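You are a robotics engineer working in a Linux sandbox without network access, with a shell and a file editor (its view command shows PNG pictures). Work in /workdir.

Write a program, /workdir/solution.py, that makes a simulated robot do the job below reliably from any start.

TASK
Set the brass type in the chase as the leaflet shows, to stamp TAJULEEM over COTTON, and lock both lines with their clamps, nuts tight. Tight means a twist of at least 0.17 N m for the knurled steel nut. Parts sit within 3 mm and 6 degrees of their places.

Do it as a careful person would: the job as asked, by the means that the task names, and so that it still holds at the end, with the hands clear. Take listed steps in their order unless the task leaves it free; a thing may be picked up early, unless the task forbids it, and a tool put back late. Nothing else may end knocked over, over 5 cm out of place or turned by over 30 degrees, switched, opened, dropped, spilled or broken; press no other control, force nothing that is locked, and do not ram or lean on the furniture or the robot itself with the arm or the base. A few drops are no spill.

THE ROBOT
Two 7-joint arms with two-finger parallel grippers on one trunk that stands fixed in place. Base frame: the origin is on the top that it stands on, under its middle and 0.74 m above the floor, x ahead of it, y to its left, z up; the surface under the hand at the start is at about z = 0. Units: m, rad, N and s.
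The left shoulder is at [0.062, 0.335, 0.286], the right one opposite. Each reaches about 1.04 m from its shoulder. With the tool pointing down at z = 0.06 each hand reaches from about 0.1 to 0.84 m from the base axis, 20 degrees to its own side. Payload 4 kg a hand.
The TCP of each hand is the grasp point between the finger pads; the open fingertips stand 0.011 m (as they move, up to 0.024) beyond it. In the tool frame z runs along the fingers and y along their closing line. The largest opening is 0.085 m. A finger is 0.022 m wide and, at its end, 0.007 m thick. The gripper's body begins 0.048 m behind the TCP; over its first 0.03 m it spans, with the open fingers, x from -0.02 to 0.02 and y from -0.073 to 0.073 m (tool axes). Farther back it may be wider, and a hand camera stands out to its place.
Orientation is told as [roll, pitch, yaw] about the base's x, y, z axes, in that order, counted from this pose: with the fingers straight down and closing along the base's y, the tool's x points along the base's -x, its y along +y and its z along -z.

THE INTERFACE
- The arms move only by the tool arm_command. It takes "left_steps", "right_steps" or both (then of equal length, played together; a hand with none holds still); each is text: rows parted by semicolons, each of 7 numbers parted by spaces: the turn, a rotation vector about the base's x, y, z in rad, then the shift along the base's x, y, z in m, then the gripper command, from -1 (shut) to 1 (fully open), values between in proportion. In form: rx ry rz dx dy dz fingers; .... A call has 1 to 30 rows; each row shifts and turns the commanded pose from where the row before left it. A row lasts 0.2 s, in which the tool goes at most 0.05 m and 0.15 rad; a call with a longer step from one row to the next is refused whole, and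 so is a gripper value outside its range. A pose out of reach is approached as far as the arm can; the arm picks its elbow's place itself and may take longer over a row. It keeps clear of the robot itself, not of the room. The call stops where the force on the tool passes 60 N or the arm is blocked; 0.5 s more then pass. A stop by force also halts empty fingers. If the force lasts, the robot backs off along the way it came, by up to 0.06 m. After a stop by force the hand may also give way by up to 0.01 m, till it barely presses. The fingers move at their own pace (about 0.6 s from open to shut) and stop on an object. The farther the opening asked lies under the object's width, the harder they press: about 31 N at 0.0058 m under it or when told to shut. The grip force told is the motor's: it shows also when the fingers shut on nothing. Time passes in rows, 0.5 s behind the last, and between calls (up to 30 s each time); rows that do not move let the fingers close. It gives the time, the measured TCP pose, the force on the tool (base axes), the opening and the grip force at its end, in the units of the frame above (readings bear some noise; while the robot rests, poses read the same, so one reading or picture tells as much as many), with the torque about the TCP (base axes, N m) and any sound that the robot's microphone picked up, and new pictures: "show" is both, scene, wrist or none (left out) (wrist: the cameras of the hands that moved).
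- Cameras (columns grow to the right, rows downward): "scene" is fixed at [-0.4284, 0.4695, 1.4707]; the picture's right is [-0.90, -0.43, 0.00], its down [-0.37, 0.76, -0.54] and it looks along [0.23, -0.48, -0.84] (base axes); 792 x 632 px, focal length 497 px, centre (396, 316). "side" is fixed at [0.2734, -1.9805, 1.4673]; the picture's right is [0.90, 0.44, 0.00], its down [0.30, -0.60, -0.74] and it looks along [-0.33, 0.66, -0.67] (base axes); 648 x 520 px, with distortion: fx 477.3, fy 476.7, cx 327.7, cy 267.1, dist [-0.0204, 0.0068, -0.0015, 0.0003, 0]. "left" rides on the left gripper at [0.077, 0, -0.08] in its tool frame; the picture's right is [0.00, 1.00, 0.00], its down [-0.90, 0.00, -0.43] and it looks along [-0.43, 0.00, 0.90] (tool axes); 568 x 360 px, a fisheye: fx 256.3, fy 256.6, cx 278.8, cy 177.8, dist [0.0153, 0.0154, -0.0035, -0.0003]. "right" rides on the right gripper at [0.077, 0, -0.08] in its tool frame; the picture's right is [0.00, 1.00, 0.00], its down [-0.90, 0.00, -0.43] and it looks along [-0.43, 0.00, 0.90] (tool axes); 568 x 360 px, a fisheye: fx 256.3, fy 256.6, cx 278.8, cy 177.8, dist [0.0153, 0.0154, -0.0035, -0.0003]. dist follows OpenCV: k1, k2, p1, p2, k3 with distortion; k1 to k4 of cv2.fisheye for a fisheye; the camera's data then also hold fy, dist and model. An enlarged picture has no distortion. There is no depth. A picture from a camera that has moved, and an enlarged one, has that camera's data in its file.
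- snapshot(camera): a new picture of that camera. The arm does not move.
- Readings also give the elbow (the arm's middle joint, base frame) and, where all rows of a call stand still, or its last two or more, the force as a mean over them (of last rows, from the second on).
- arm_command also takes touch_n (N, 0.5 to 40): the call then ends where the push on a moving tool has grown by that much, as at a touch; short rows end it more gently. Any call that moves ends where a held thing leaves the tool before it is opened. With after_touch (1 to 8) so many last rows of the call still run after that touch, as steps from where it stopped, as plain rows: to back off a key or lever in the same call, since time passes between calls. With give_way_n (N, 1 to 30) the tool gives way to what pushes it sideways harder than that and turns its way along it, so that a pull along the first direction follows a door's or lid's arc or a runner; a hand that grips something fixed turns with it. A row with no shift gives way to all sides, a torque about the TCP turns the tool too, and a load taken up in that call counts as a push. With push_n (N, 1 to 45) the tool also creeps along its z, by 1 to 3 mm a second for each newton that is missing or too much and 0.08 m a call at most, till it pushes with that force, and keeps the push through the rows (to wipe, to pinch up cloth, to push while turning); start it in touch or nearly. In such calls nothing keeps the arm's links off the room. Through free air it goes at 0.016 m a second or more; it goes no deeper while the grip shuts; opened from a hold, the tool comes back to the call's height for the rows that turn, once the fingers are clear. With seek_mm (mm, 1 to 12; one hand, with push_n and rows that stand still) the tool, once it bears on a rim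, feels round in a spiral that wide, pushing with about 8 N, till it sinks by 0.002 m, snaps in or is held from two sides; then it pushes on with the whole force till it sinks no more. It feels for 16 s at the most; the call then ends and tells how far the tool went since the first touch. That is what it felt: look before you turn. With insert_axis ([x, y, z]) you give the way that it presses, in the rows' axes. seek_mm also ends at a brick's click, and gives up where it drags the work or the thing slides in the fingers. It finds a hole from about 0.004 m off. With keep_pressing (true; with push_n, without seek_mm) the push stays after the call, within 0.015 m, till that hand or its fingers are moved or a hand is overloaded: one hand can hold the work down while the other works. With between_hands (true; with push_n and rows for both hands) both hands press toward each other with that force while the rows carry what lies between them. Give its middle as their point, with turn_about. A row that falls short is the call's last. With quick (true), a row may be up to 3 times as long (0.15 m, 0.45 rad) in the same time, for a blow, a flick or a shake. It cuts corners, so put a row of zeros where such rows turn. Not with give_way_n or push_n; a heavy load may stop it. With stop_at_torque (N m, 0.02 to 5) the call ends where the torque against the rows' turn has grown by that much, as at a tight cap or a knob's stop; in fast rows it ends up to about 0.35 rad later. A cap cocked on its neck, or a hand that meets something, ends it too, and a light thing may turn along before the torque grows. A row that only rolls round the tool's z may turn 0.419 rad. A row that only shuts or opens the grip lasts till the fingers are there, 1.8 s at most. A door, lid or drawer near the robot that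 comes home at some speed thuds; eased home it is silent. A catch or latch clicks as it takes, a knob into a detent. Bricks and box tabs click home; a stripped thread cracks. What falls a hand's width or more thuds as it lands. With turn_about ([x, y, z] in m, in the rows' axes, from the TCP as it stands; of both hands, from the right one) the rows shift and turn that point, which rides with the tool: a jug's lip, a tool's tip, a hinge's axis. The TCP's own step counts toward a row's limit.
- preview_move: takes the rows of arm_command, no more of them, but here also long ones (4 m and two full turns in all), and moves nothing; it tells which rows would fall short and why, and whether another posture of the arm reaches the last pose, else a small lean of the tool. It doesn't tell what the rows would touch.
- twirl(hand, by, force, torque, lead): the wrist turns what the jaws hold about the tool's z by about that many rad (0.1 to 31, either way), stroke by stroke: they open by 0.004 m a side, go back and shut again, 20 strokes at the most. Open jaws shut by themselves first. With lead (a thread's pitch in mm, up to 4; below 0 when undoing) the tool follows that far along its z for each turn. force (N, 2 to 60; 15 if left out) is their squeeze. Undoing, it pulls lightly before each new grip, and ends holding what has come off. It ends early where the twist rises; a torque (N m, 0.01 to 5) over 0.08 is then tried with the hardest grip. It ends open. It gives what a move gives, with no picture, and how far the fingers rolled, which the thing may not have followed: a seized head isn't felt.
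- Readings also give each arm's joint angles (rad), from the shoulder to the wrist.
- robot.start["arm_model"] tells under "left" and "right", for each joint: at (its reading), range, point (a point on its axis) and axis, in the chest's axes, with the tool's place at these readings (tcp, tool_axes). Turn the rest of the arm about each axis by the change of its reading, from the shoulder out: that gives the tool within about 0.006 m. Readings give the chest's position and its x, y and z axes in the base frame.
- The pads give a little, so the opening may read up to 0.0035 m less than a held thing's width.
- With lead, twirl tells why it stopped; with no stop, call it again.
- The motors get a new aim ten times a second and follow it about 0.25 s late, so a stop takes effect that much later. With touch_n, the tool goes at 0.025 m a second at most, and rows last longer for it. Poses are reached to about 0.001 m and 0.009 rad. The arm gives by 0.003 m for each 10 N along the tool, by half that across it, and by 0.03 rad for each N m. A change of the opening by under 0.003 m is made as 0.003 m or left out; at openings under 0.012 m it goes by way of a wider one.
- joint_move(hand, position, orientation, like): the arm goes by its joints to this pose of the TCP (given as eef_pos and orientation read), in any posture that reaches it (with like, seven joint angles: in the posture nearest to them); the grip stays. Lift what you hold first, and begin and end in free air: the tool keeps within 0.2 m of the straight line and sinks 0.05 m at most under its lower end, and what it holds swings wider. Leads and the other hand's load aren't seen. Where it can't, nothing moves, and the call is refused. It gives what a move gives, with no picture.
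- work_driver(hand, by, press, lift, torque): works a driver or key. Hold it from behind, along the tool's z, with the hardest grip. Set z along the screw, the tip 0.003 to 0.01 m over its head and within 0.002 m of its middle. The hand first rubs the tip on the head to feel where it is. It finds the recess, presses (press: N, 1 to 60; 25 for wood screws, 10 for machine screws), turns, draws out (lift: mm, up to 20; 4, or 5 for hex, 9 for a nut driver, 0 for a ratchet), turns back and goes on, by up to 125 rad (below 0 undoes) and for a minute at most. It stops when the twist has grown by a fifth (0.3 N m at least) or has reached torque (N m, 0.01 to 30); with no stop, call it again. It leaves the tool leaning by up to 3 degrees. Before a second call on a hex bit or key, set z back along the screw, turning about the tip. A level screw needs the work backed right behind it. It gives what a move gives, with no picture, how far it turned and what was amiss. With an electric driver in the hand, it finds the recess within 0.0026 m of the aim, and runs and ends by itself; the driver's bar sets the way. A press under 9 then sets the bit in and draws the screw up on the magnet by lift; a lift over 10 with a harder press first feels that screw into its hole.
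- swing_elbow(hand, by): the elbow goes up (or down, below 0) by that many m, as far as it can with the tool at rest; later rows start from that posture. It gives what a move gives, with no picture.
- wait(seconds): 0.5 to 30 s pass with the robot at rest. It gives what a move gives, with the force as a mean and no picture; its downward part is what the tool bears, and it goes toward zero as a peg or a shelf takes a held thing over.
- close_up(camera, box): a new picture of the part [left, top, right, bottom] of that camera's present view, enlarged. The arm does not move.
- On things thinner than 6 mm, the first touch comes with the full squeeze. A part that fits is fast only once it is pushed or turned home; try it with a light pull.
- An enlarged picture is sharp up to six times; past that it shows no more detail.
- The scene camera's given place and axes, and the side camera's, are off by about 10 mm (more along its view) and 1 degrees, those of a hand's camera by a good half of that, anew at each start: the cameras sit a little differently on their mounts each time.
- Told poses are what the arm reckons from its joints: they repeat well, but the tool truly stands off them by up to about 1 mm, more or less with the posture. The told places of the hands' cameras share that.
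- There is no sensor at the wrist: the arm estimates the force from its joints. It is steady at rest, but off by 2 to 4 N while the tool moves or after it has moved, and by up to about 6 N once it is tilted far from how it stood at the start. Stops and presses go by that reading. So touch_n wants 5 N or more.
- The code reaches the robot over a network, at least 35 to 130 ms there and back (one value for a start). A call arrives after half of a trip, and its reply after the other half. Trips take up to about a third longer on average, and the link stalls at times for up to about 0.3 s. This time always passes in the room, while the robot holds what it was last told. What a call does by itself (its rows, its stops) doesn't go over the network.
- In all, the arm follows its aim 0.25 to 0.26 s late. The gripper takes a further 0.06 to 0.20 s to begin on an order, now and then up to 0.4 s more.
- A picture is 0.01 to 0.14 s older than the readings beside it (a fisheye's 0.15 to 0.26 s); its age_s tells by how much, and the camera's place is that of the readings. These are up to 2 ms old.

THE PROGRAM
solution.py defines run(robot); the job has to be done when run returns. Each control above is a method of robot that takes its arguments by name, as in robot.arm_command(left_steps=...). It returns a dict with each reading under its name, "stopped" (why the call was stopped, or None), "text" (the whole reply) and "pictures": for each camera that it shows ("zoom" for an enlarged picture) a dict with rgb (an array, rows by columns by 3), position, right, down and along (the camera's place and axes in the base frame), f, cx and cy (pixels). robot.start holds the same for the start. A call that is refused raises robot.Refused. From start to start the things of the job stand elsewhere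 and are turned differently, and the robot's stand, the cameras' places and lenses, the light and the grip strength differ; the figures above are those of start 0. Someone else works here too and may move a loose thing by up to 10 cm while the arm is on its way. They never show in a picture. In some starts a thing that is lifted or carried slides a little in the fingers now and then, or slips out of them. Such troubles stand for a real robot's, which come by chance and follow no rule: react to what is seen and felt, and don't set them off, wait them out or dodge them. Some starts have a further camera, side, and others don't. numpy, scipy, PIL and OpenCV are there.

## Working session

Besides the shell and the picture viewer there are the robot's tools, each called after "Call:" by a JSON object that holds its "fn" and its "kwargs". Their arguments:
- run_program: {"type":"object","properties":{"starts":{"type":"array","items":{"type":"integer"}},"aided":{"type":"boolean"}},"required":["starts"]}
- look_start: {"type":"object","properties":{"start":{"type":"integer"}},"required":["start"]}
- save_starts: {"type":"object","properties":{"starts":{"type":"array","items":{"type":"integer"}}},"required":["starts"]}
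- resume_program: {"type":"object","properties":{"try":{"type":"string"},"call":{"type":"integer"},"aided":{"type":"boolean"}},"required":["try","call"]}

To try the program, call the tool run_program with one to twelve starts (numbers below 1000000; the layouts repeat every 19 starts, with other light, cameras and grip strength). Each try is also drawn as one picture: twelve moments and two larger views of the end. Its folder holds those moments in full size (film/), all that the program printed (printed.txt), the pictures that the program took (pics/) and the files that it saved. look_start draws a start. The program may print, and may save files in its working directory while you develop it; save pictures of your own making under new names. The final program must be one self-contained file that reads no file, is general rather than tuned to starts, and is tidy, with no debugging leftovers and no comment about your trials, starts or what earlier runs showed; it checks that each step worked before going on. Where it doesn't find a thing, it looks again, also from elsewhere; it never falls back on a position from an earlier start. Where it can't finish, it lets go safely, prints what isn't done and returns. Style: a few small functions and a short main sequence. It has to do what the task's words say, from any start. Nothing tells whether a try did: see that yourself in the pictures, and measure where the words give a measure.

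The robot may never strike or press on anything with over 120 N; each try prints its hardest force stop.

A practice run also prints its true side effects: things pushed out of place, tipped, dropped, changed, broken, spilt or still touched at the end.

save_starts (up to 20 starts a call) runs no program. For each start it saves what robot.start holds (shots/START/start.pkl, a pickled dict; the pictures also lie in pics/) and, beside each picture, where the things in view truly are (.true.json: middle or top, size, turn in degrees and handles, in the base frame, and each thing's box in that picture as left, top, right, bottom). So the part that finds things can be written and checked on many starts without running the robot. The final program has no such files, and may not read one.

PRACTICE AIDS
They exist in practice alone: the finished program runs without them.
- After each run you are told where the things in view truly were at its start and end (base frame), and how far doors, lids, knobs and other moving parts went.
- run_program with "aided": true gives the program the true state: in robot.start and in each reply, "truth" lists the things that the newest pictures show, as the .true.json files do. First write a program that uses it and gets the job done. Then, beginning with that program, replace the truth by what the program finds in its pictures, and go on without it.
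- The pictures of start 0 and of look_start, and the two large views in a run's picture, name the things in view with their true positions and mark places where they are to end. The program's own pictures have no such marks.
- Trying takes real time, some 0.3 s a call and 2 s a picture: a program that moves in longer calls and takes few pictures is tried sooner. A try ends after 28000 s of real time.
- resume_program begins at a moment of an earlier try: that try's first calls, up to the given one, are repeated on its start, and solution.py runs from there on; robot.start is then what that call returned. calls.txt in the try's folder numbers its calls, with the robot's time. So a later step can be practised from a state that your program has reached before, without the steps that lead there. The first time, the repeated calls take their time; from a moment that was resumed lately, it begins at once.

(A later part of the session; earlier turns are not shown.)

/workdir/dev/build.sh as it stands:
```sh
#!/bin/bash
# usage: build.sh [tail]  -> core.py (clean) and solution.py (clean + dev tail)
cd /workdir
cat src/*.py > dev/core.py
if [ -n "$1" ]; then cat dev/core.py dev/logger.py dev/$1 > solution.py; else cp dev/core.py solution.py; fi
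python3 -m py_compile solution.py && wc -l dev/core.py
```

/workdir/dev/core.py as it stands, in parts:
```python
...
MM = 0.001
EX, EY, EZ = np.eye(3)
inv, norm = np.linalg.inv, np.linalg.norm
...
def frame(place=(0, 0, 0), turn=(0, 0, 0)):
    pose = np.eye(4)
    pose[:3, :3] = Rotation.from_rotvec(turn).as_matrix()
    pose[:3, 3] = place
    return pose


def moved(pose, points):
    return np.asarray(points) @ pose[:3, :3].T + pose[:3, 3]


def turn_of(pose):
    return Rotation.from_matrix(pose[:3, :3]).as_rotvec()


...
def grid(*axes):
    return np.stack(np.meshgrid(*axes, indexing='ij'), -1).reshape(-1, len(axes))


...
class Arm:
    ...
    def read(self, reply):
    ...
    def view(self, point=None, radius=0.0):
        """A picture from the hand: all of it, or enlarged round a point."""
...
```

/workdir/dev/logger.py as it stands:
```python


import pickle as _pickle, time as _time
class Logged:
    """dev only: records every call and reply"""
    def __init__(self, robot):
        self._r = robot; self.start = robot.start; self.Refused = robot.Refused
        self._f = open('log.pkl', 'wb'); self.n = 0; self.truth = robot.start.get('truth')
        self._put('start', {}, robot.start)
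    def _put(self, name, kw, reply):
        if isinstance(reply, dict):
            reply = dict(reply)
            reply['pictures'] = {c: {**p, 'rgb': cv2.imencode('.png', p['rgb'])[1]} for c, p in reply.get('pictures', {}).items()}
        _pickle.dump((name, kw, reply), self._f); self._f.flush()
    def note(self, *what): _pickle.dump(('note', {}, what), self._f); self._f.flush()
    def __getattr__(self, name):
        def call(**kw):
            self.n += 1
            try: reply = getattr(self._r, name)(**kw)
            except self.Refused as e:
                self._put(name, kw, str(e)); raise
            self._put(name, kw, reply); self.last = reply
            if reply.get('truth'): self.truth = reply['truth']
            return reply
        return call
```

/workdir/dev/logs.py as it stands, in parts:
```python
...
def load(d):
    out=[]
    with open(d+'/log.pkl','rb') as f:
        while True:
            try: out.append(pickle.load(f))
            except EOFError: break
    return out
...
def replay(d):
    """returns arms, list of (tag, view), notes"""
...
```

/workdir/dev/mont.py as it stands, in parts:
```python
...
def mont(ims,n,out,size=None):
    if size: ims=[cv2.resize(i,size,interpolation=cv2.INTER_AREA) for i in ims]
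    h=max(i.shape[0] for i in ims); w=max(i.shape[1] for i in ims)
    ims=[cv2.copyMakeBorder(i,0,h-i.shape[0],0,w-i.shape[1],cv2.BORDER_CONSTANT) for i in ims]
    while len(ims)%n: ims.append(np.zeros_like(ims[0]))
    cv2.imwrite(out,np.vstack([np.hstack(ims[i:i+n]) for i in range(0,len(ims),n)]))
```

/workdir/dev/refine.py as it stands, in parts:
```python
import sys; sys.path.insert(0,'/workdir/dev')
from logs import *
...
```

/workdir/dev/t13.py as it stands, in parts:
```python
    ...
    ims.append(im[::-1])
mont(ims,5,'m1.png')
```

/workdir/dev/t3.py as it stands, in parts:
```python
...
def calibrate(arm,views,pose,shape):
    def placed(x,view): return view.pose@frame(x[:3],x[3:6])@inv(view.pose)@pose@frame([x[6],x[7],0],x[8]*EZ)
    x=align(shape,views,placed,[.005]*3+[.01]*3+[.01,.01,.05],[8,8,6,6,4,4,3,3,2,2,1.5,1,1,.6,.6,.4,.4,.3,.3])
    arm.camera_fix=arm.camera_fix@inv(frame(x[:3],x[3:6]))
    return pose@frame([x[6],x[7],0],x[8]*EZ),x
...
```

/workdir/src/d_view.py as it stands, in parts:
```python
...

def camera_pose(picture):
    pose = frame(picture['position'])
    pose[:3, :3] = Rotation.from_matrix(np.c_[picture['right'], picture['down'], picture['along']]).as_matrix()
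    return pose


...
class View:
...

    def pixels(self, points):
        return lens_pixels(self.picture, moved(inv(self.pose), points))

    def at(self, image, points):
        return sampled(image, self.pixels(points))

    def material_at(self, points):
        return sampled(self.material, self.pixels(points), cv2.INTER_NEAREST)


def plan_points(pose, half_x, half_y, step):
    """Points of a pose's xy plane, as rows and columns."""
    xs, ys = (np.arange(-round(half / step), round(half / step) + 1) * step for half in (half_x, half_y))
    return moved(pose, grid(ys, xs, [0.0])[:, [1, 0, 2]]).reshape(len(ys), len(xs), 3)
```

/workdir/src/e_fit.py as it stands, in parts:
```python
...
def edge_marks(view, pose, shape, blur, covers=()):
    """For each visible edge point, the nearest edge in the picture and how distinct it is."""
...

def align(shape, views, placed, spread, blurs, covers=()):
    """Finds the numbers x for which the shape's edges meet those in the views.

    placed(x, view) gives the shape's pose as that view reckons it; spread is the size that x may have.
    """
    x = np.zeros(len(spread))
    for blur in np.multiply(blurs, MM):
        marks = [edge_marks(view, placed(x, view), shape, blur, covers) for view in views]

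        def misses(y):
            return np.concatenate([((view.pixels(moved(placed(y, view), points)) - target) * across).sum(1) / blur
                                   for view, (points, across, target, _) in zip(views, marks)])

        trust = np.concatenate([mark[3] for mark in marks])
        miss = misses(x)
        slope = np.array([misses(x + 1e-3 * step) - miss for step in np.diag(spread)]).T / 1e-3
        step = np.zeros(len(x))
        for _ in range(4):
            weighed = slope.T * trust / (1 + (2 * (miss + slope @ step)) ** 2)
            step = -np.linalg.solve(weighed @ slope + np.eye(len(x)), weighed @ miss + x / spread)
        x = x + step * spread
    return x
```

View /workdir/m1.png

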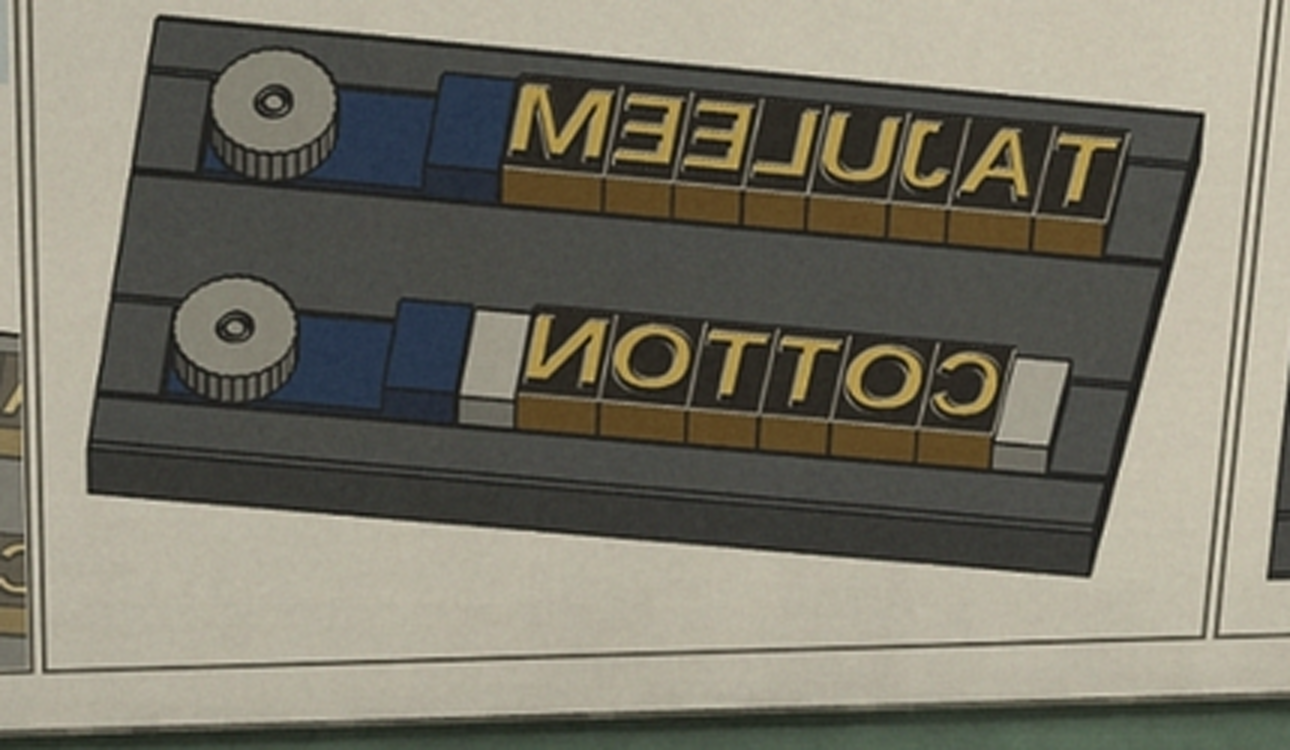

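```bash
cd /workdir && cat > src/b_shapes.py <<'EOF'


# ---------------------------------------------------------------- the things of the job, in mm

UNSEEN, BENCH, WOOD, STEEL, BLUE, BRASS, OTHER = range(7)
DEPTH, BODY, TYPE_HEIGHT = 20.8, 21.8, 23.3
CHANNEL, FLOOR, RAILS, STOP, STUD, STUD_TOP = 26.15, 7.1, 16.9, 87.5, -74.1, 28.4
HOLE, TAIL = -16.0, 10.8
# Width of each sort, and the outlines of its mirrored letter in tenths of a mm.
SORTS = {
    'T': (13.8, '-14,-75 -14,51 -57,51 -57,75 57,75 57,51 14,51 14,-75'),
    'A': (16.3, '-69,-75 -18,75 18,75 69,-75 40,-75 26,-37 -26,-37 -40,-75|20,-12 0,47 -20,-12'),
    'J': (11.2, '21,-70 5,-75 -14,-74 -28,-67 -39,-54 -44,-30 -44,75 10,75 10,51 -15,51 -16,-33 -12,-45 -3,-51 '
                '10,-46 18,-30 44,-34 37,-56'),
    'U': (15.4, '-65,75 -34,75 -33,-28 -21,-45 0,-51 21,-45 33,-28 34,75 65,75 66,-23 57,-52 36,-69 0,-75 '
                '-36,-69 -57,-52 -66,-23'),
    'L': (12.3, '-50,-75 -50,-51 21,-51 21,75 50,75 50,-75'),
    'E': (13.0, '-54,-75 -54,-51 25,-51 25,-11 -44,-11 -44,13 25,13 25,51 -50,51 -50,75 54,75 54,-75'),
    'M': (19.3, '-85,-75 -85,75 -38,75 0,-32 38,75 85,75 85,-75 54,-75 54,39 13,-75 -13,-75 -54,39 -54,-75'),
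    'C': (14.6, '-4,-75 -37,-68 -53,-54 -61,-32 -39,-24 -26,-45 -5,-51 17,-43 30,-22 33,5 27,33 14,48 -5,52 '
                '-26,45 -39,28 -61,37 -51,58 -32,71 -4,75 31,65 50,47 61,14 59,-20 48,-48 27,-68'),
    'O': (17.1, '0,75 30,70 54,54 69,30 74,0 69,-30 54,-54 30,-70 0,-75 -30,-70 -54,-54 -69,-30 -74,0 -69,30 '
                '-54,54 -30,70|0,51 23,45 38,26 42,0 38,-26 23,-45 0,-51 -23,-45 -38,-26 -42,0 -38,26 -23,45'),
    'N': (15.8, '-68,-75 -68,75 -38,75 -38,-36 29,75 68,75 68,-75 38,-75 38,36 -29,-75')}


def loop(corners, z):
    return [(x, y, z) for x, y in [*corners, corners[0]]]


def oblong(half_x, half_y):
    return [(-half_x, -half_y), (half_x, -half_y), (half_x, half_y), (-half_x, half_y)]


def circle(x, y, radius, count=12):
    return [(x + radius * np.cos(a), y + radius * np.sin(a)) for a in np.arange(count) * 2 * np.pi / count]


def box_lines(width, depth, height):
    corners = oblong(width / 2, depth / 2)
    return [loop(corners, 0), loop(corners, height)] + [[(*c, 0), (*c, height)] for c in corners]


class Shape:
    """A thing's solid blocks, the edges that show on it and the faces by which it is known."""

    def __init__(self, name, material, blocks, lines, step=1.5):
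        self.name, self.material, self.blocks = name, material, np.array(blocks, float) * MM
        self.low, self.high = self.blocks[:, 0].min(0), self.blocks[:, 1].max(0)
        self.middle, self.size = (self.low + self.high) / 2, self.high - self.low
        self.corners = np.concatenate([grid(*block.T) for block in self.blocks])
        points, tangents = [], []
        for a, b in np.array([pair for line in lines for pair in zip(line, line[1:])], float):
            count = max(int(norm(b - a) / step), 1)
            points += [a + (b - a) * (i + 0.5) / count for i in range(count)]
            tangents += [(b - a) / norm(b - a)] * count
        self.points, self.tangents = np.array(points) * MM, np.array(tangents)
        self.faces, self.alike = [], [np.eye(4)]

    def with_face(self, outlines, place, turn=(0, 0, 0), half=None):
        """Adds a face: light outlines on a dark ground of the given half size, or else a patch of the material."""
        self.faces.append(Face(self, outlines, frame(np.multiply(place, MM), np.radians(turn)), half))
        return self

    def same_when_turned(self, *turns):
        self.alike += [frame(self.middle) @ frame(turn=np.radians(turn)) @ frame(-self.middle) for turn in turns]
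        return self


class Face:
    PIXEL = 0.5

    def __init__(self, shape, outlines, pose, half):
        self.shape, self.pose, self.lettered = shape, pose, half is not None
        self.half = np.int32(np.divide(half or np.abs(outlines[0]).max(0) + 2.5, self.PIXEL))
        size = 2 * self.half + 1
        fine = np.zeros(4 * size[::-1], np.float32)
        cv2.fillPoly(fine, [np.int32(np.round(4 * (np.divide(o, self.PIXEL) + self.half) + 1.5)) for o in outlines], 1)
        self.pattern = cv2.GaussianBlur(cv2.resize(fine, size, interpolation=cv2.INTER_AREA), (0, 0), 0.8)


def box_shape(name, material, width, depth, height, lines=()):
    blocks = [[(-width / 2, -depth / 2, 0), (width / 2, depth / 2, height)]]
    return Shape(name, material, blocks, box_lines(width, depth, height) + list(lines))


def letter_shape(name):
    width, text = SORTS[name]
    outlines = [np.array([pair.split(',') for pair in part.split()], float) / 10 for part in text.split('|')]
    shape = box_shape(name, BRASS, width, DEPTH, BODY, [loop(o, TYPE_HEIGHT) for o in outlines])
    shape.with_face(outlines, (0, 0, TYPE_HEIGHT), half=(width / 2 - 0.2, DEPTH / 2 - 0.7))
    return shape.same_when_turned((0, 0, 180)) if name in 'ON' else shape


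def block_shape(width, height):
    """A sort that has fallen over, so that its letter can't be read from above."""
    return box_shape('block', BRASS, width, BODY, height).with_face([oblong(width / 2, BODY / 2)], (0, 0, height))


def spacer_shape(width=11.2, height=19.0):
    shape = box_shape('spacer', STEEL, width, DEPTH, height).same_when_turned((180, 0, 0), (0, 180, 0), (0, 0, 180))
    shape.with_face([oblong(width / 2, DEPTH / 2)], (0, 0, height))
    shape.with_face([oblong(width / 2, height / 2)], (0, DEPTH / 2, height / 2), (-90, 0, 0))
    return shape.with_face([oblong(height / 2, DEPTH / 2)], (width / 2, 0, height / 2), (0, 90, 0))


def clamp_shape(end=27.9, neck=14.0, height=20.0):
    y = DEPTH / 2
    side = [(-end, 0), (end - 2.5, 0), (end, 4.7), (end, height), (neck, height), (neck, TAIL), (-end, TAIL)]
    lines = [[(x, at, z) for x, z in side + side[:1]] for at in (-y, y)] + [[(x, -y, z), (x, y, z)] for x, z in side]
    lines += [loop(circle(HOLE, 0, 3.5), z) for z in (0, TAIL)]
    shape = Shape('clamp', BLUE, [[(-end, -y, 0), (end - 2.5, y, TAIL)], [(neck, -y, 4.7), (end, y, height)]], lines)
    for turn, z in [((0, 0, 0), TAIL), ((0, 0, 180), TAIL), ((180, 0, 0), 0), ((0, 180, 0), 0)]:
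        shape.with_face([oblong(end, y)], (0, 0, z), turn)
    for sign in (-1, 1):
        outline = [(x, sign * (z - height / 2)) for x, z in side]
        shape.with_face([outline], (0, -sign * y, height / 2), (sign * 90, 0, 0))
    return shape


def nut_shape(radius=12.1, height=10.0):
    rim, hole = circle(0, 0, radius, 36), circle(0, 0, 3.3)
    blocks = [[(-x, -y, 0), (x, y, height)] for x, y in rim[1:9:2]]
    shape = Shape('nut', STEEL, blocks, [loop(rim, 0), loop(rim, height), loop(hole, height)])
    shape.same_when_turned(*[(0, 0, angle) for angle in range(30, 360, 30)])
    return shape.with_face([rim, hole], (0, 0, height))


def chase_shape(end=99.2, side=49.3, half=10.9, bevel=1.1):
    blocks, lines = [[(-end, -side, 0), (end, side, FLOOR)]], []
    for low, high in [(-side - bevel, -CHANNEL - half), (half - CHANNEL, CHANNEL - half), (CHANNEL + half, side + bevel)]:
        blocks += [[(-end, max(low, -side), 0), (end, min(high, side), RAILS - bevel)]]
        lines += [loop([(x, y + (low + high) / 2) for x, y in oblong(end, (high - low) / 2 - bevel)], RAILS)]
        lines += [[(-STOP, y, z), (STOP, y, z)] for y in (low, high) if abs(y) < side for z in (FLOOR, RAILS - bevel)]
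    for y in (-CHANNEL, CHANNEL):
        blocks += [[(low, y - half, 0), (high, y + half, RAILS)] for low, high in [(-end, -STOP), (STOP, end)]]
        lines += [[(x, y - 9, RAILS), (x, y + 9, RAILS)] for x in (-end, -STOP, STOP, end)]
        lines += [[(x, y - 9, FLOOR), (x, y + 9, FLOOR)] for x in (-STOP, STOP)]
        lines += [loop(circle(STUD, y, 2.35), STUD_TOP)]
    return Shape('chase', STEEL, blocks, lines, step=3)


CHASE = chase_shape()
SHAPES = {shape.name: shape for shape in [*map(letter_shape, SORTS), spacer_shape(), clamp_shape(), nut_shape()]}
BLOCKS = [block_shape(DEPTH, 11.2)] + [block_shape(width, DEPTH) for width in (11.2, 13, 15, 17, 19)]
FACES = [face for shape in [*SHAPES.values(), *BLOCKS] for face in shape.faces]
EOF
sed -i '/^UNSEEN, BENCH/d' src/d_view.py && dev/build.sh collect.py
cat > dev/data.py <<'EOF'
import sys; sys.path.insert(0,'/workdir/dev')
from refine import *
from t3 import calibrate
PAL=np.uint8([(0,0,0),(60,110,60),(60,100,150),(200,200,200),(255,80,0),(0,230,255),(200,0,200)])
RUNS=sorted(glob.glob('/workdir/runs/006_*')+glob.glob('/workdir/runs/007_*'))
def get(d):
    arms,V,n=replay(d); f=d+'/cal2.pkl'
    if not os.path.exists(f):
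        c={}
        for h,a in arms.items():
            pose,x=calibrate(a,[v for t,v in V if t=='calib' and v.arm is a],frame([0,0,.001])@n[0][1],CHASE); c[h]=(a.camera_fix,pose)
        pickle.dump(c,open(f,'wb'))
    for h,(fix,pose) in pickle.load(open(f,'rb')).items(): arms[h].camera_fix=fix; arms[h].chase=pose
    groups={}
    for t,v in V:
        if t in('close','side'): groups.setdefault(tuple(v.note[2]),[]).append(v)
    return arms,V,n,list(groups.values())
EOF
cat > dev/t17.py <<'EOF'
import sys; sys.path.insert(0,'dev')
from data import *
ims=[]
for d in RUNS:
    arms,V,n,G=get(d); print(d[-6:],[a.bench_colour.round(2) for a in arms.values()])
    vs=[v for t,v in V if t=='survey'][2:6]
    sel=[g[0] for g in G if not g[0].note[3] or g[0].note[3]['tilt']>3 or g[0].note[3]['centre'][2]>.015 or 'spacer' in g[0].note[1]]
    sel=(sel*2)[:12]
    ims+=[cv2.resize(PAL[v.material][100:-100,100:-100],(120,120),interpolation=cv2.INTER_AREA) for v in sel]
mont(ims,12,'m1.png')
EOF
python3 dev/t17.py
```

```text
583 dev/core.py
start1 [array([4.31, 4.46, 4.28], dtype=float32), array([4.42, 4.52, 4.34], dtype=float32)]
start3 [array([4.7 , 4.84, 4.69], dtype=float32), array([4.72, 4.85, 4.67], dtype=float32)]
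start0 [array([4.64, 4.81, 4.71], dtype=float32), array([4.54, 4.73, 4.62], dtype=float32)]
start4 [array([4.44, 4.64, 4.57], dtype=float32), array([4.29, 4.52, 4.42], dtype=float32)]
start6 [array([4.55, 4.69, 4.53], dtype=float32), array([4.31, 4.5 , 4.33], dtype=float32)]
start7 [array([4.31, 4.49, 4.36], dtype=float32), array([4.63, 4.76, 4.61], dtype=float32)]
start9 [array([4.46, 4.59, 4.44], dtype=float32), array([4.27, 4.38, 4.2 ], dtype=float32)]
```

View /workdir/m1.png

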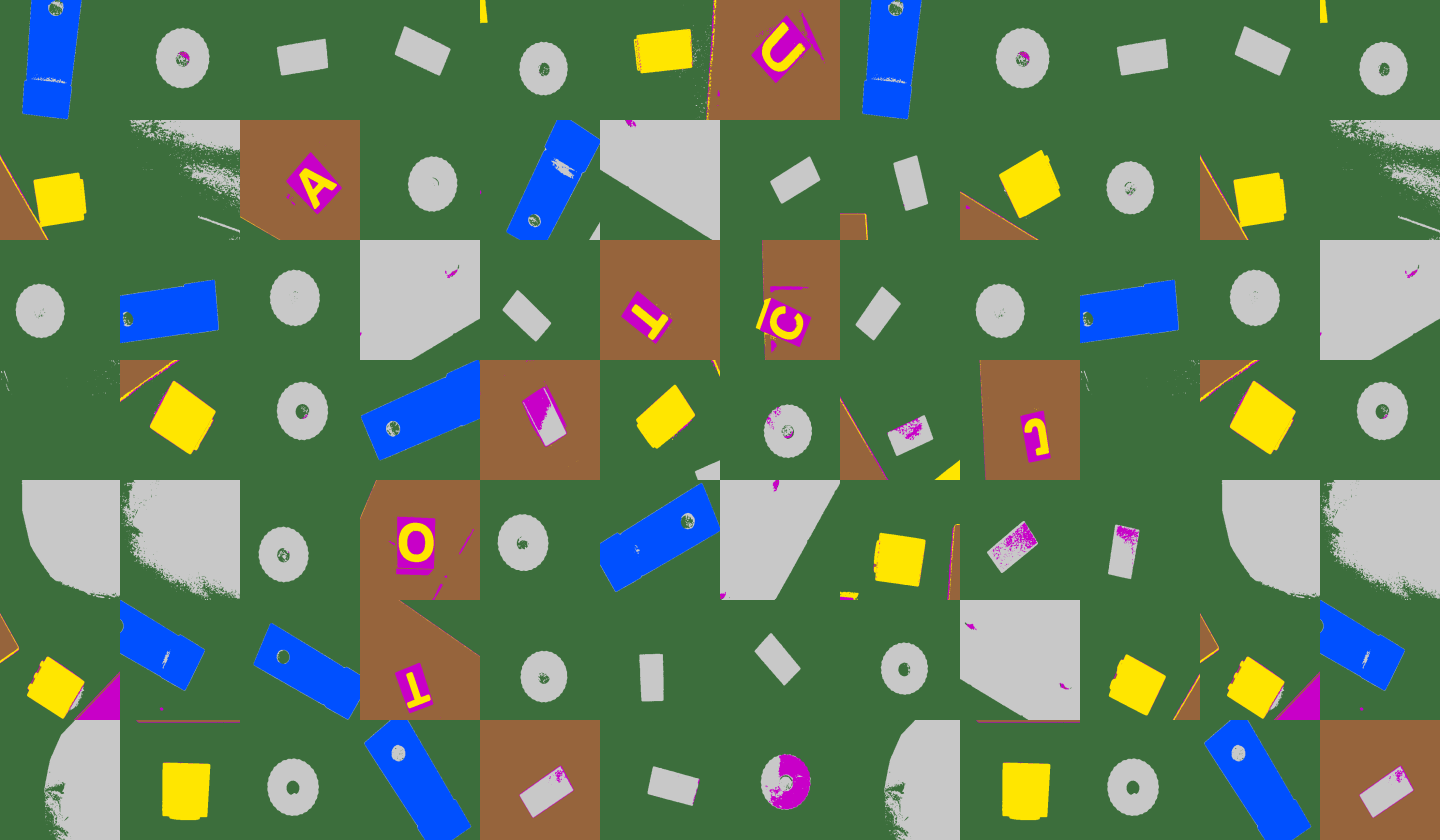

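```bash
cd /workdir && python3 - <<'EOF'
s=open('src/d_view.py').read()
a=s.index('TINTS = '); b=s.index('def camera_pose')
s=s[:a]+'''TINTS = [(BENCH, 0, 0), (STEEL, 0.14, 0.12), (STEEL, 0.13, 0.22), (STEEL, 0.2, 0.05),
         (BLUE, -0.08, 0.43), (BLUE, -0.02, 0.3), (WOOD, 0.32, -0.08), (WOOD, 0.37, -0.19), (WOOD, 0.43, -0.33),
         (BRASS, 0.23, -0.24), (BRASS, 0.2, -0.5), (BRASS, 0.3, -0.55), (BRASS, 0.3, -0.85), (BRASS, 0.6, -1.1),
         (OTHER, 0.8, 0.05), (OTHER, 0.47, -0.56)]


'''+s[b:]
s=s.replace('''    def pixels(self, points):''','''    def on_level(self, point, height):
        """Where the line of sight through a point reaches a height."""
        eye = self.pose[:3, 3]
        return eye + (point - eye) * (height - eye[2]) / (point[2] - eye[2])

    def pixels(self, points):''')
open('src/d_view.py','w').write(s)
EOF
cat > src/e_parts.py <<'EOF'


# ---------------------------------------------------------------- finding the parts

class Part:
    """A shape at a pose, known by one of its faces."""

    def __init__(self, face, pose, score):
        self.face, self.shape, self.name = face, face.shape, face.shape.name
        self.pose, self.score, self.views = pose, score, []

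    @property
    def middle(self):
        return moved(self.pose, self.shape.middle)


def match(face, view, plane, reach, turns=1):
    """The best place and turn, on a plane, for a face's pattern in a picture."""
    pixel = face.PIXEL * MM
    room = face.half + round(reach / pixel)
    radius = int(norm(room)) + 1
    image = view.light if face.lettered else np.float32(view.material == face.shape.material)
    flat = cv2.GaussianBlur(view.at(image, plan_points(plane, radius * pixel, radius * pixel, pixel)), (0, 0), 0.8)
    found = []
    for angle in np.arange(turns) * 2 * np.pi / turns:
        turn = frame(turn=angle * EZ)
        warp = np.c_[turn[:2, :2], radius - turn[:2, :2] @ room]
        patch = cv2.warpAffine(flat, warp, 2 * room + 1, flags=cv2.INTER_LINEAR | cv2.WARP_INVERSE_MAP)
        _, score, _, corner = cv2.minMaxLoc(cv2.matchTemplate(patch, face.pattern, cv2.TM_CCOEFF_NORMED))
        found.append((score * min(patch.std() / 0.1, 1), angle, *(corner + face.half - room) * pixel))
    score, angle, x, y = max(found)
    return Part(face, plane @ frame(turn=angle * EZ) @ frame([x, y, 0]) @ inv(face.pose), score)


def guesses(view, point, material, reach):
    """What a patch of some material, seen from above at a point, may be: the likeliest first."""
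    found = []
    for face in FACES:
        if face.shape.material == material:
            height = 4 * MM - moved(inv(face.pose), face.shape.corners)[:, 2].min()
            found.append(match(face, view, frame(view.on_level(point, height)), reach, turns=60))
    return sorted(found, key=lambda part: -part.score)


def spot(view, middle, radius):
    """The parts that show in a picture from above within a radius of a point."""
    points = plan_points(frame([*middle[:2], 0.018]), radius, radius, MM / 2)
    materials, found = view.material_at(points), []
    for material in (BRASS, STEEL, BLUE):
        mask = cv2.morphologyEx(np.uint8(materials == material), cv2.MORPH_OPEN, np.ones((3, 3)))
        mask = cv2.morphologyEx(mask, cv2.MORPH_CLOSE, np.ones((5, 5)))
        _, _, sizes, centres = cv2.connectedComponentsWithStats(mask)
        for size, (column, row) in zip(sizes[1:], np.int32(centres[1:])):
            if 150 < size[4] < 8000 and max(size[2:4]) < 150:
                found.append(guesses(view, points[row, column], material, 12 * MM)[0])
    return distinct([part for part in found if part.score > 0.65])


def distinct(parts):
    """Keeps the best of the sightings of each thing."""
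    kept = []
    for part in sorted(parts, key=lambda part: -part.score - 0.1 * part.face.lettered):
        if all(norm((part.middle - other.middle)[:2]) > 12 * MM for other in kept):
            kept.append(part)
    return kept


def fitted(part, views, shift=3 * MM, turn=0.25, blurs=(1.5, 1.5, 1, 1, 0.6, 0.6, 0.4, 0.3, 0.25), covers=()):
    """The part moved so that its edges meet those in the views, and rated by how well they do."""
    shape, face = part.shape, part.face
    centre = part.pose @ frame(shape.middle)

    def placed(x, _):
        return centre @ frame(x[:3], x[3:]) @ frame(-shape.middle)

    pose = placed(align(shape, views, placed, np.r_[np.ones(3) * shift, np.ones(3) * turn], blurs, covers), None)
    top = pose @ face.pose
    facing = [view for view in views if top[:3, 2] @ (view.pose - top)[:3, 3] > 0.4 * norm((view.pose - top)[:3, 3])]
    pattern = max([match(face, view, top, MM / 2).score for view in facing], default=0)
    result = Part(face, pose, 0.5 * pattern + 0.5 * np.mean([edge_share(view, pose, shape, covers) for view in views]))
    result.views = views
    return result


def identify(views, point, material):
    """The part that two close pictures show at a point; the first is taken from above."""
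    found = guesses(views[0], point, material, 12 * MM)
    tried = []
    for guess in found[:6]:
        if guess.score > max(found[0].score - 0.12, 0.5):
            top = guess.pose @ guess.face.pose
            planes = [frame(views[0].on_level(top[:3, 3], z), turn_of(top)) for z in np.arange(8, 52, 2) * MM]
            plane = max(planes, key=lambda plane: match(guess.face, views[1], plane, MM).score)
            tried.append(fitted(Part(guess.face, plane @ inv(guess.face.pose), 0), views))
    return max(tried, key=lambda part: part.score, default=None)


def read_side(block, view):
    """The likeliest letter on one of the sides that a fallen sort turns to the camera."""
    found = []
    for angle in np.arange(4) * np.pi / 2:
        side = frame(turn=angle * EZ)
        out = np.abs(side[:3, 0]) @ block.shape.size / 2 + 0.7 * MM
        plane = block.pose @ side @ frame([out, 0, block.shape.high[2] - 8 * MM], np.pi / 2 * EY)
        sight = (view.pose - plane)[:3, 3]
        if plane[:3, 2] @ sight > 0.3 * norm(sight):
            found += [match(face, view, plane, 4 * MM, turns=4) for face in FACES if face.lettered]
    return max(found, key=lambda part: part.score, default=None)
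EOF
python3 - <<'EOF'
s=open('/workdir/src/e_fit.py').read()
s=s.replace('''def align(''','''def edge_share(view, pose, shape, covers=()):
    """How much of the shape's visible edges the picture bears out."""
    points, across, target, trust = edge_marks(view, pose, shape, 0.3 * MM, covers)
    miss = ((view.pixels(moved(pose, points)) - target) * across).sum(1)
    return (trust * np.exp(-(miss / (0.2 * MM)) ** 2)).sum() / (len(points) + 1)


def align(''')
open('/workdir/src/e_fit.py','w').write(s)
EOF
dev/build.sh collect.py
cat > dev/t18.py <<'EOF'
import sys,time; sys.path.insert(0,'dev')
from data import *
def nm(t): return t['name'][6].upper() if 'brass' in t['name'] else t['name'].split()[-1]
for d in RUNS:
    arms,V,n,G=get(d); T=[x for x in n if x[0]=='truth'][0][1]; chase=arms['left'].chase
    t0=time.time(); parts=[]
    for t,v in V:
        if t=='survey': parts+=spot(v,v.on_level(moved(v.pose,[0,0,1]),0),.2)
    parts=distinct(parts); out=[]
    for t in T:
        p=min(parts,key=lambda p:norm(p.middle[:2]-t['centre'][:2])); e=norm(p.middle[:2]-t['centre'][:2])*1000; p.used=e<12
        if e>4 or p.name!=nm(t) or p.score<.85: out.append(f"{nm(t)}(t{t['tilt']})->{p.name} {p.score:.2f} {e:.0f}mm")
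    print(d[-6:],f'{time.time()-t0:.0f}s',len(T),out)
    print('    extra',[f'{p.name} {p.score:.2f} {moved(inv(chase),p.middle)[:2].round(2)}' for p in parts if not getattr(p,'used',0) and abs(moved(inv(chase),p.middle)[0])<.5])
EOF
python3 dev/t18.py
```

```text
703 dev/core.py
start1 18s 16 ['clamp(t0)->clamp 0.84 6mm', 'T(t90)->block 0.90 0mm']
    extra ['spacer 1.00 [ 0.34 -0.15]', 'spacer 1.00 [-0.03 -0.14]', 'spacer 1.00 [ 0.07 -0.14]', 'spacer 1.00 [-0.24 -0.22]', 'spacer 1.00 [-0.11 -0.13]', 'nut 0.98 [ 0.16 -0.23]', 'nut 0.97 [-0.02 -0.16]', 'spacer 0.95 [ 0.   -0.23]', 'clamp 0.89 [ 0.08 -0.23]', 'L 0.71 [ 0.42 -0.11]', 'L 0.70 [ 0.5  -0.03]', 'block 0.80 [ 0.18 -0.27]', 'L 0.69 [0.09 0.16]', 'block 0.77 [ 0.42 -0.14]', 'L 0.66 [0.23 0.12]', 'block 0.76 [ 0.09 -0.12]', 'block 0.70 [0.26 0.15]', 'spacer 0.70 [ 0.33 -0.16]', 'block 0.70 [0.22 0.15]']
start3 18s 16 ['A(t0)->block 0.74 13mm', 'E(t90)->L 0.69 20mm', 'O(t0)->E 0.94 135mm', 'T(t90)->block 0.75 2mm']
    extra ['J 1.00 [0.11 0.2 ]', 'J 1.00 [-0.2   0.38]', 'E 0.94 [ 0.2  -0.19]', 'spacer 1.00 [0.42 0.04]', 'spacer 1.00 [ 0.04 -0.11]', 'nut 0.95 [-0.4   0.02]', 'A 0.84 [-0.19  0.33]', 'nut 0.92 [ 0.05 -0.21]', 'spacer 0.91 [-0.1  -0.21]', 'clamp 0.90 [-0.07  0.08]', 'block 0.84 [-0.29  0.07]', 'L 0.72 [-0.28 -0.09]', 'L 0.71 [ 0.47 -0.14]', 'L 0.71 [ 0.47 -0.11]', 'L 0.71 [-0.06  0.21]', 'block 0.81 [-0.18 -0.13]', 'L 0.70 [ 0.42 -0.15]', 'L 0.70 [-0.06  0.19]', 'L 0.70 [0.15 0.2 ]', 'L 0.69 [0.23 0.06]', 'spacer 0.78 [ 0.1  -0.02]', 'C 0.67 [-0.2   0.31]', 'L 0.67 [0.03 0.21]', 'block 0.74 [ 0.18 -0.04]', 'block 0.72 [-0.05  0.19]', 'spacer 0.71 [-0.12  0.  ]', 'block 0.68 [0.08 0.17]', 'block 0.68 [-0.03  0.21]', 'block 0.67 [0.08 0.2 ]']
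start0 12s 16 ['T(t0)->L 0.69 13mm', 'clamp(t0)->clamp 0.75 3mm', 'C(t10)->C 0.95 6mm', 'T(t0)->T 0.94 5mm']
    extra ['J 1.00 [ 0.41 -0.11]', 'spacer 0.96 [-0.4  -0.02]', 'nut 0.91 [ 0.14 -0.17]', 'block 0.90 [-0.18 -0.03]', 'nut 0.88 [ 0.03 -0.13]', 'block 0.86 [ 0.32 -0.11]', 'block 0.85 [0.16 0.13]', 'clamp 0.79 [0.03 0.09]', 'L 0.69 [0.36 0.12]', 'T 0.67 [-0.12  0.17]', 'block 0.76 [0.35 0.01]', 'block 0.75 [ 0.48 -0.14]', 'spacer 0.75 [ 0.02 -0.12]', 'block 0.75 [ 0.47 -0.11]', 'block 0.73 [0.04 0.19]']
start4 13s 16 ['T(t90)->block 0.81 1mm', 'C(t90)->block 0.85 3mm']
    extra ['T 1.00 [ 0.42 -0.15]', 'spacer 1.00 [ 0.02 -0.13]', 'spacer 1.00 [-0.01  0.07]', 'block 1.00 [ 0.31 -0.09]', 'spacer 0.95 [0.41 0.02]', 'nut 0.95 [-0.02 -0.25]', 'nut 0.94 [-0.24 -0.15]', 'spacer 0.90 [-0.25  0.06]', 'L 0.75 [ 0.42 -0.11]', 'L 0.74 [ 0.47 -0.12]', 'spacer 0.82 [0.45 0.04]', 'L 0.70 [0.18 0.22]', 'L 0.70 [ 0.47 -0.14]', 'block 0.79 [ 0.36 -0.02]', 'L 0.68 [ 0.27 -0.06]', 'clamp 0.72 [-0.15 -0.12]', 'block 0.70 [0.14 0.21]', 'spacer 0.70 [ 0.49 -0.03]', 'block 0.67 [0.11 0.18]']
start6 11s 16 ['A(t0)->T 1.00 13mm', 'M(t0)->block 0.83 13mm', 'clamp(t0)->block 0.83 99mm', 'O(t90)->block 0.74 3mm']
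    extra ['J 1.00 [0.13 0.19]', 'T 1.00 [-0.   -0.19]', 'block 1.00 [0.31 0.04]', 'nut 0.92 [0.33 0.17]', 'clamp 0.91 [-0.08 -0.18]', 'spacer 0.85 [ 0.35 -0.04]', 'spacer 0.85 [-0.4  -0.06]', 'block 0.85 [ 0.42 -0.14]', 'L 0.74 [ 0.47 -0.12]', 'nut 0.83 [ 0.09 -0.15]', 'block 0.83 [-0.3  -0.13]', 'L 0.68 [0.18 0.21]', 'L 0.68 [0.16 0.2 ]', 'block 0.75 [ 0.47 -0.14]', 'block 0.73 [0.14 0.2 ]', 'block 0.73 [ 0.42 -0.11]', 'block 0.71 [0.12 0.18]', 'spacer 0.68 [-0.08 -0.01]']
start7 14s 16 ['E(t90)->block 0.86 2mm', 'C(t90)->L 0.74 17mm', 'O(t0)->J 1.00 3mm']
    extra ['nut 0.95 [ 0.18 -0.18]', 'block 0.92 [0.11 0.1 ]', 'clamp 0.92 [0.28 0.09]', 'spacer 0.86 [-0.01 -0.1 ]', 'nut 0.86 [-0.04 -0.16]', 'block 0.86 [ 0.4  -0.14]', 'L 0.74 [-0.24  0.06]', 'L 0.73 [-0.02  0.34]', 'L 0.72 [ 0.47 -0.11]', 'L 0.72 [ 0.46 -0.14]', 'L 0.71 [ 0.42 -0.11]', 'block 0.81 [-0.12  0.07]', 'L 0.69 [0.35 0.04]', 'L 0.68 [0.38 0.03]', 'L 0.66 [-0.08  0.34]', 'block 0.75 [0.05 0.21]', 'block 0.74 [ 0.42 -0.14]', 'block 0.67 [-0.1   0.29]', 'spacer 0.66 [-0.18  0.17]', 'block 0.66 [0.04 0.18]']
start9 12s 16 ['A(t0)->A 0.84 2mm', 'J(t0)->J 0.78 0mm', 'spacer(t0)->spacer 0.88 71mm', 'O(t90)->spacer 1.00 4mm', 'O(t0)->T 1.00 8mm']
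    extra ['nut 0.91 [-0.34  0.08]', 'spacer 0.90 [-0.21  0.01]', 'nut 0.89 [ 0.26 -0.14]', 'spacer 0.88 [-0.16 -0.18]', 'L 0.74 [ 0.42 -0.11]', 'L 0.73 [ 0.47 -0.14]', 'L 0.71 [0.38 0.05]', 'L 0.70 [ 0.42 -0.15]', 'L 0.70 [0.36 0.06]', 'L 0.68 [0.23 0.18]', 'block 0.77 [-0.06  0.08]', 'block 0.74 [ 0.02 -0.11]', 'block 0.73 [0.19 0.18]', 'block 0.71 [0.16 0.15]', 'block 0.66 [0.2  0.15]']
```

```bash
cd /workdir && python3 - <<'EOF'
s=open('src/e_parts.py').read()
s=s.replace('''    image = view.light if face.lettered else np.float32(view.material == face.shape.material)
''','''    image = np.float32(view.material == face.shape.material)
    if face.lettered:
        image = 0.3 * image + 0.7 * view.light
''')
s=s.replace('''        _, score, _, corner = cv2.minMaxLoc(cv2.matchTemplate(patch, face.pattern, cv2.TM_CCOEFF_NORMED))
        found.append((score * min(patch.std() / 0.1, 1), angle, *(corner + face.half - room) * pixel))
''','''        inner = np.s_[face.half[1]:-face.half[1], face.half[0]:-face.half[0]]
        mean, square = (cv2.blur(values, 2 * face.half + 1)[inner] for values in (patch, patch ** 2))
        scores = cv2.matchTemplate(patch, face.pattern, cv2.TM_CCORR) / np.sqrt(square - mean ** 2 + 0.01)
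        _, score, _, corner = cv2.minMaxLoc(scores)
        found.append((score, angle, *(corner + face.half - room) * pixel))
''')
open('src/e_parts.py','w').write(s)
s=open('src/b_shapes.py').read()
s=s.replace('''        self.pattern = cv2.GaussianBlur(cv2.resize(fine, size, interpolation=cv2.INTER_AREA), (0, 0), 0.8)
''','''        pattern = cv2.GaussianBlur(cv2.resize(fine, size, interpolation=cv2.INTER_AREA), (0, 0), 0.8)
        self.pattern = (pattern - pattern.mean()) / (pattern.std() * pattern.size)
''')
open('src/b_shapes.py','w').write(s)
s=open('dev/t18.py').read()
s=s.replace("for d in RUNS:","ims=[]\nfor d in RUNS:").replace("{e:.0f}mm\")","{e:.0f}mm\"); ims+=[np.hstack([v.at(im,plan_points(frame(t['centre']),.03,.03,.4*MM)) for im in(bgr(v),PAL[v.material])]) for v in [min([v for k,v in V if k=='survey'],key=lambda v:norm(v.pixels(np.array(t['centre']))-284))]]")
s=s.replace("and abs(moved(inv(chase),p.middle)[0])<.5]","and abs(moved(inv(chase),p.middle)[0])<.5 and p.score>.76]").replace("e>4","e>7").replace("p.score<.85","p.score<.8")+"mont(ims,5,'m1.png')\n"
open('dev/t18.py','w').write(s)
EOF
dev/build.sh collect.py; python3 dev/t18.py
```

```text
709 dev/core.py
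start1 20s 16 ['T(t90)->block 0.88 0mm']
    extra ['nut 0.96 [ 0.16 -0.23]', 'nut 0.95 [-0.02 -0.16]', 'spacer 0.93 [ 0.01 -0.23]', 'clamp 0.86 [ 0.08 -0.23]', 'block 0.78 [ 0.18 -0.27]']
start3 19s 16 ['A(t0)->block 0.72 13mm', 'E(t90)->L 0.67 21mm', 'M(t0)->block 0.88 1mm', 'O(t0)->E 0.87 135mm', 'T(t90)->block 0.72 2mm']
    extra ['E 0.87 [ 0.2  -0.19]', 'nut 0.93 [-0.4   0.02]', 'nut 0.90 [ 0.05 -0.21]', 'spacer 0.89 [-0.1  -0.21]', 'clamp 0.87 [-0.07  0.08]', 'block 0.82 [-0.29  0.07]', 'block 0.79 [-0.18 -0.13]', 'spacer 0.76 [ 0.1  -0.02]']
start0 12s 16 ['T(t0)->block 0.75 123mm', 'E(t0)->block 0.85 5mm', 'clamp(t0)->clamp 0.73 3mm']
    extra ['spacer 0.94 [-0.4  -0.02]', 'nut 0.89 [ 0.14 -0.17]', 'block 0.88 [-0.18 -0.03]', 'nut 0.86 [ 0.03 -0.13]', 'block 0.84 [ 0.34 -0.19]', 'block 0.84 [ 0.32 -0.11]', 'block 0.83 [0.16 0.13]']
start4 14s 16 ['T(t90)->block 0.78 1mm', 'C(t90)->block 0.82 3mm', 'N(t0)->block 0.81 14mm']
    extra ['nut 0.93 [-0.02 -0.25]', 'nut 0.92 [-0.24 -0.15]', 'spacer 0.88 [-0.25  0.06]', 'block 0.81 [ 0.04 -0.16]', 'spacer 0.80 [0.45 0.04]', 'block 0.77 [ 0.42 -0.14]']
start6 11s 16 ['M(t0)->block 0.80 13mm', 'clamp(t0)->block 0.80 99mm', 'O(t90)->block 0.71 3mm']
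    extra ['nut 0.90 [0.33 0.17]', 'clamp 0.87 [-0.08 -0.18]', 'block 0.82 [ 0.42 -0.14]', 'nut 0.81 [ 0.09 -0.15]', 'block 0.80 [-0.3  -0.13]']
start7 14s 16 ['E(t90)->block 0.82 2mm', 'C(t90)->L 0.71 17mm']
    extra ['nut 0.93 [ 0.18 -0.18]', 'block 0.90 [0.11 0.1 ]', 'clamp 0.89 [0.28 0.09]', 'nut 0.84 [-0.04 -0.16]', 'spacer 0.84 [-0.01 -0.1 ]', 'block 0.84 [ 0.4  -0.14]', 'block 0.82 [-0.08  0.07]', 'block 0.79 [-0.12  0.07]']
start9 12s 16 ['A(t0)->A 0.77 2mm', 'J(t0)->J 0.74 0mm', 'spacer(t0)->J 0.74 77mm', 'O(t90)->block 0.76 3mm', 'T(t0)->block 0.88 13mm']
    extra ['nut 0.89 [-0.34  0.08]', 'spacer 0.88 [-0.21  0.01]', 'block 0.88 [ 0.05 -0.12]', 'nut 0.87 [ 0.26 -0.14]']
```

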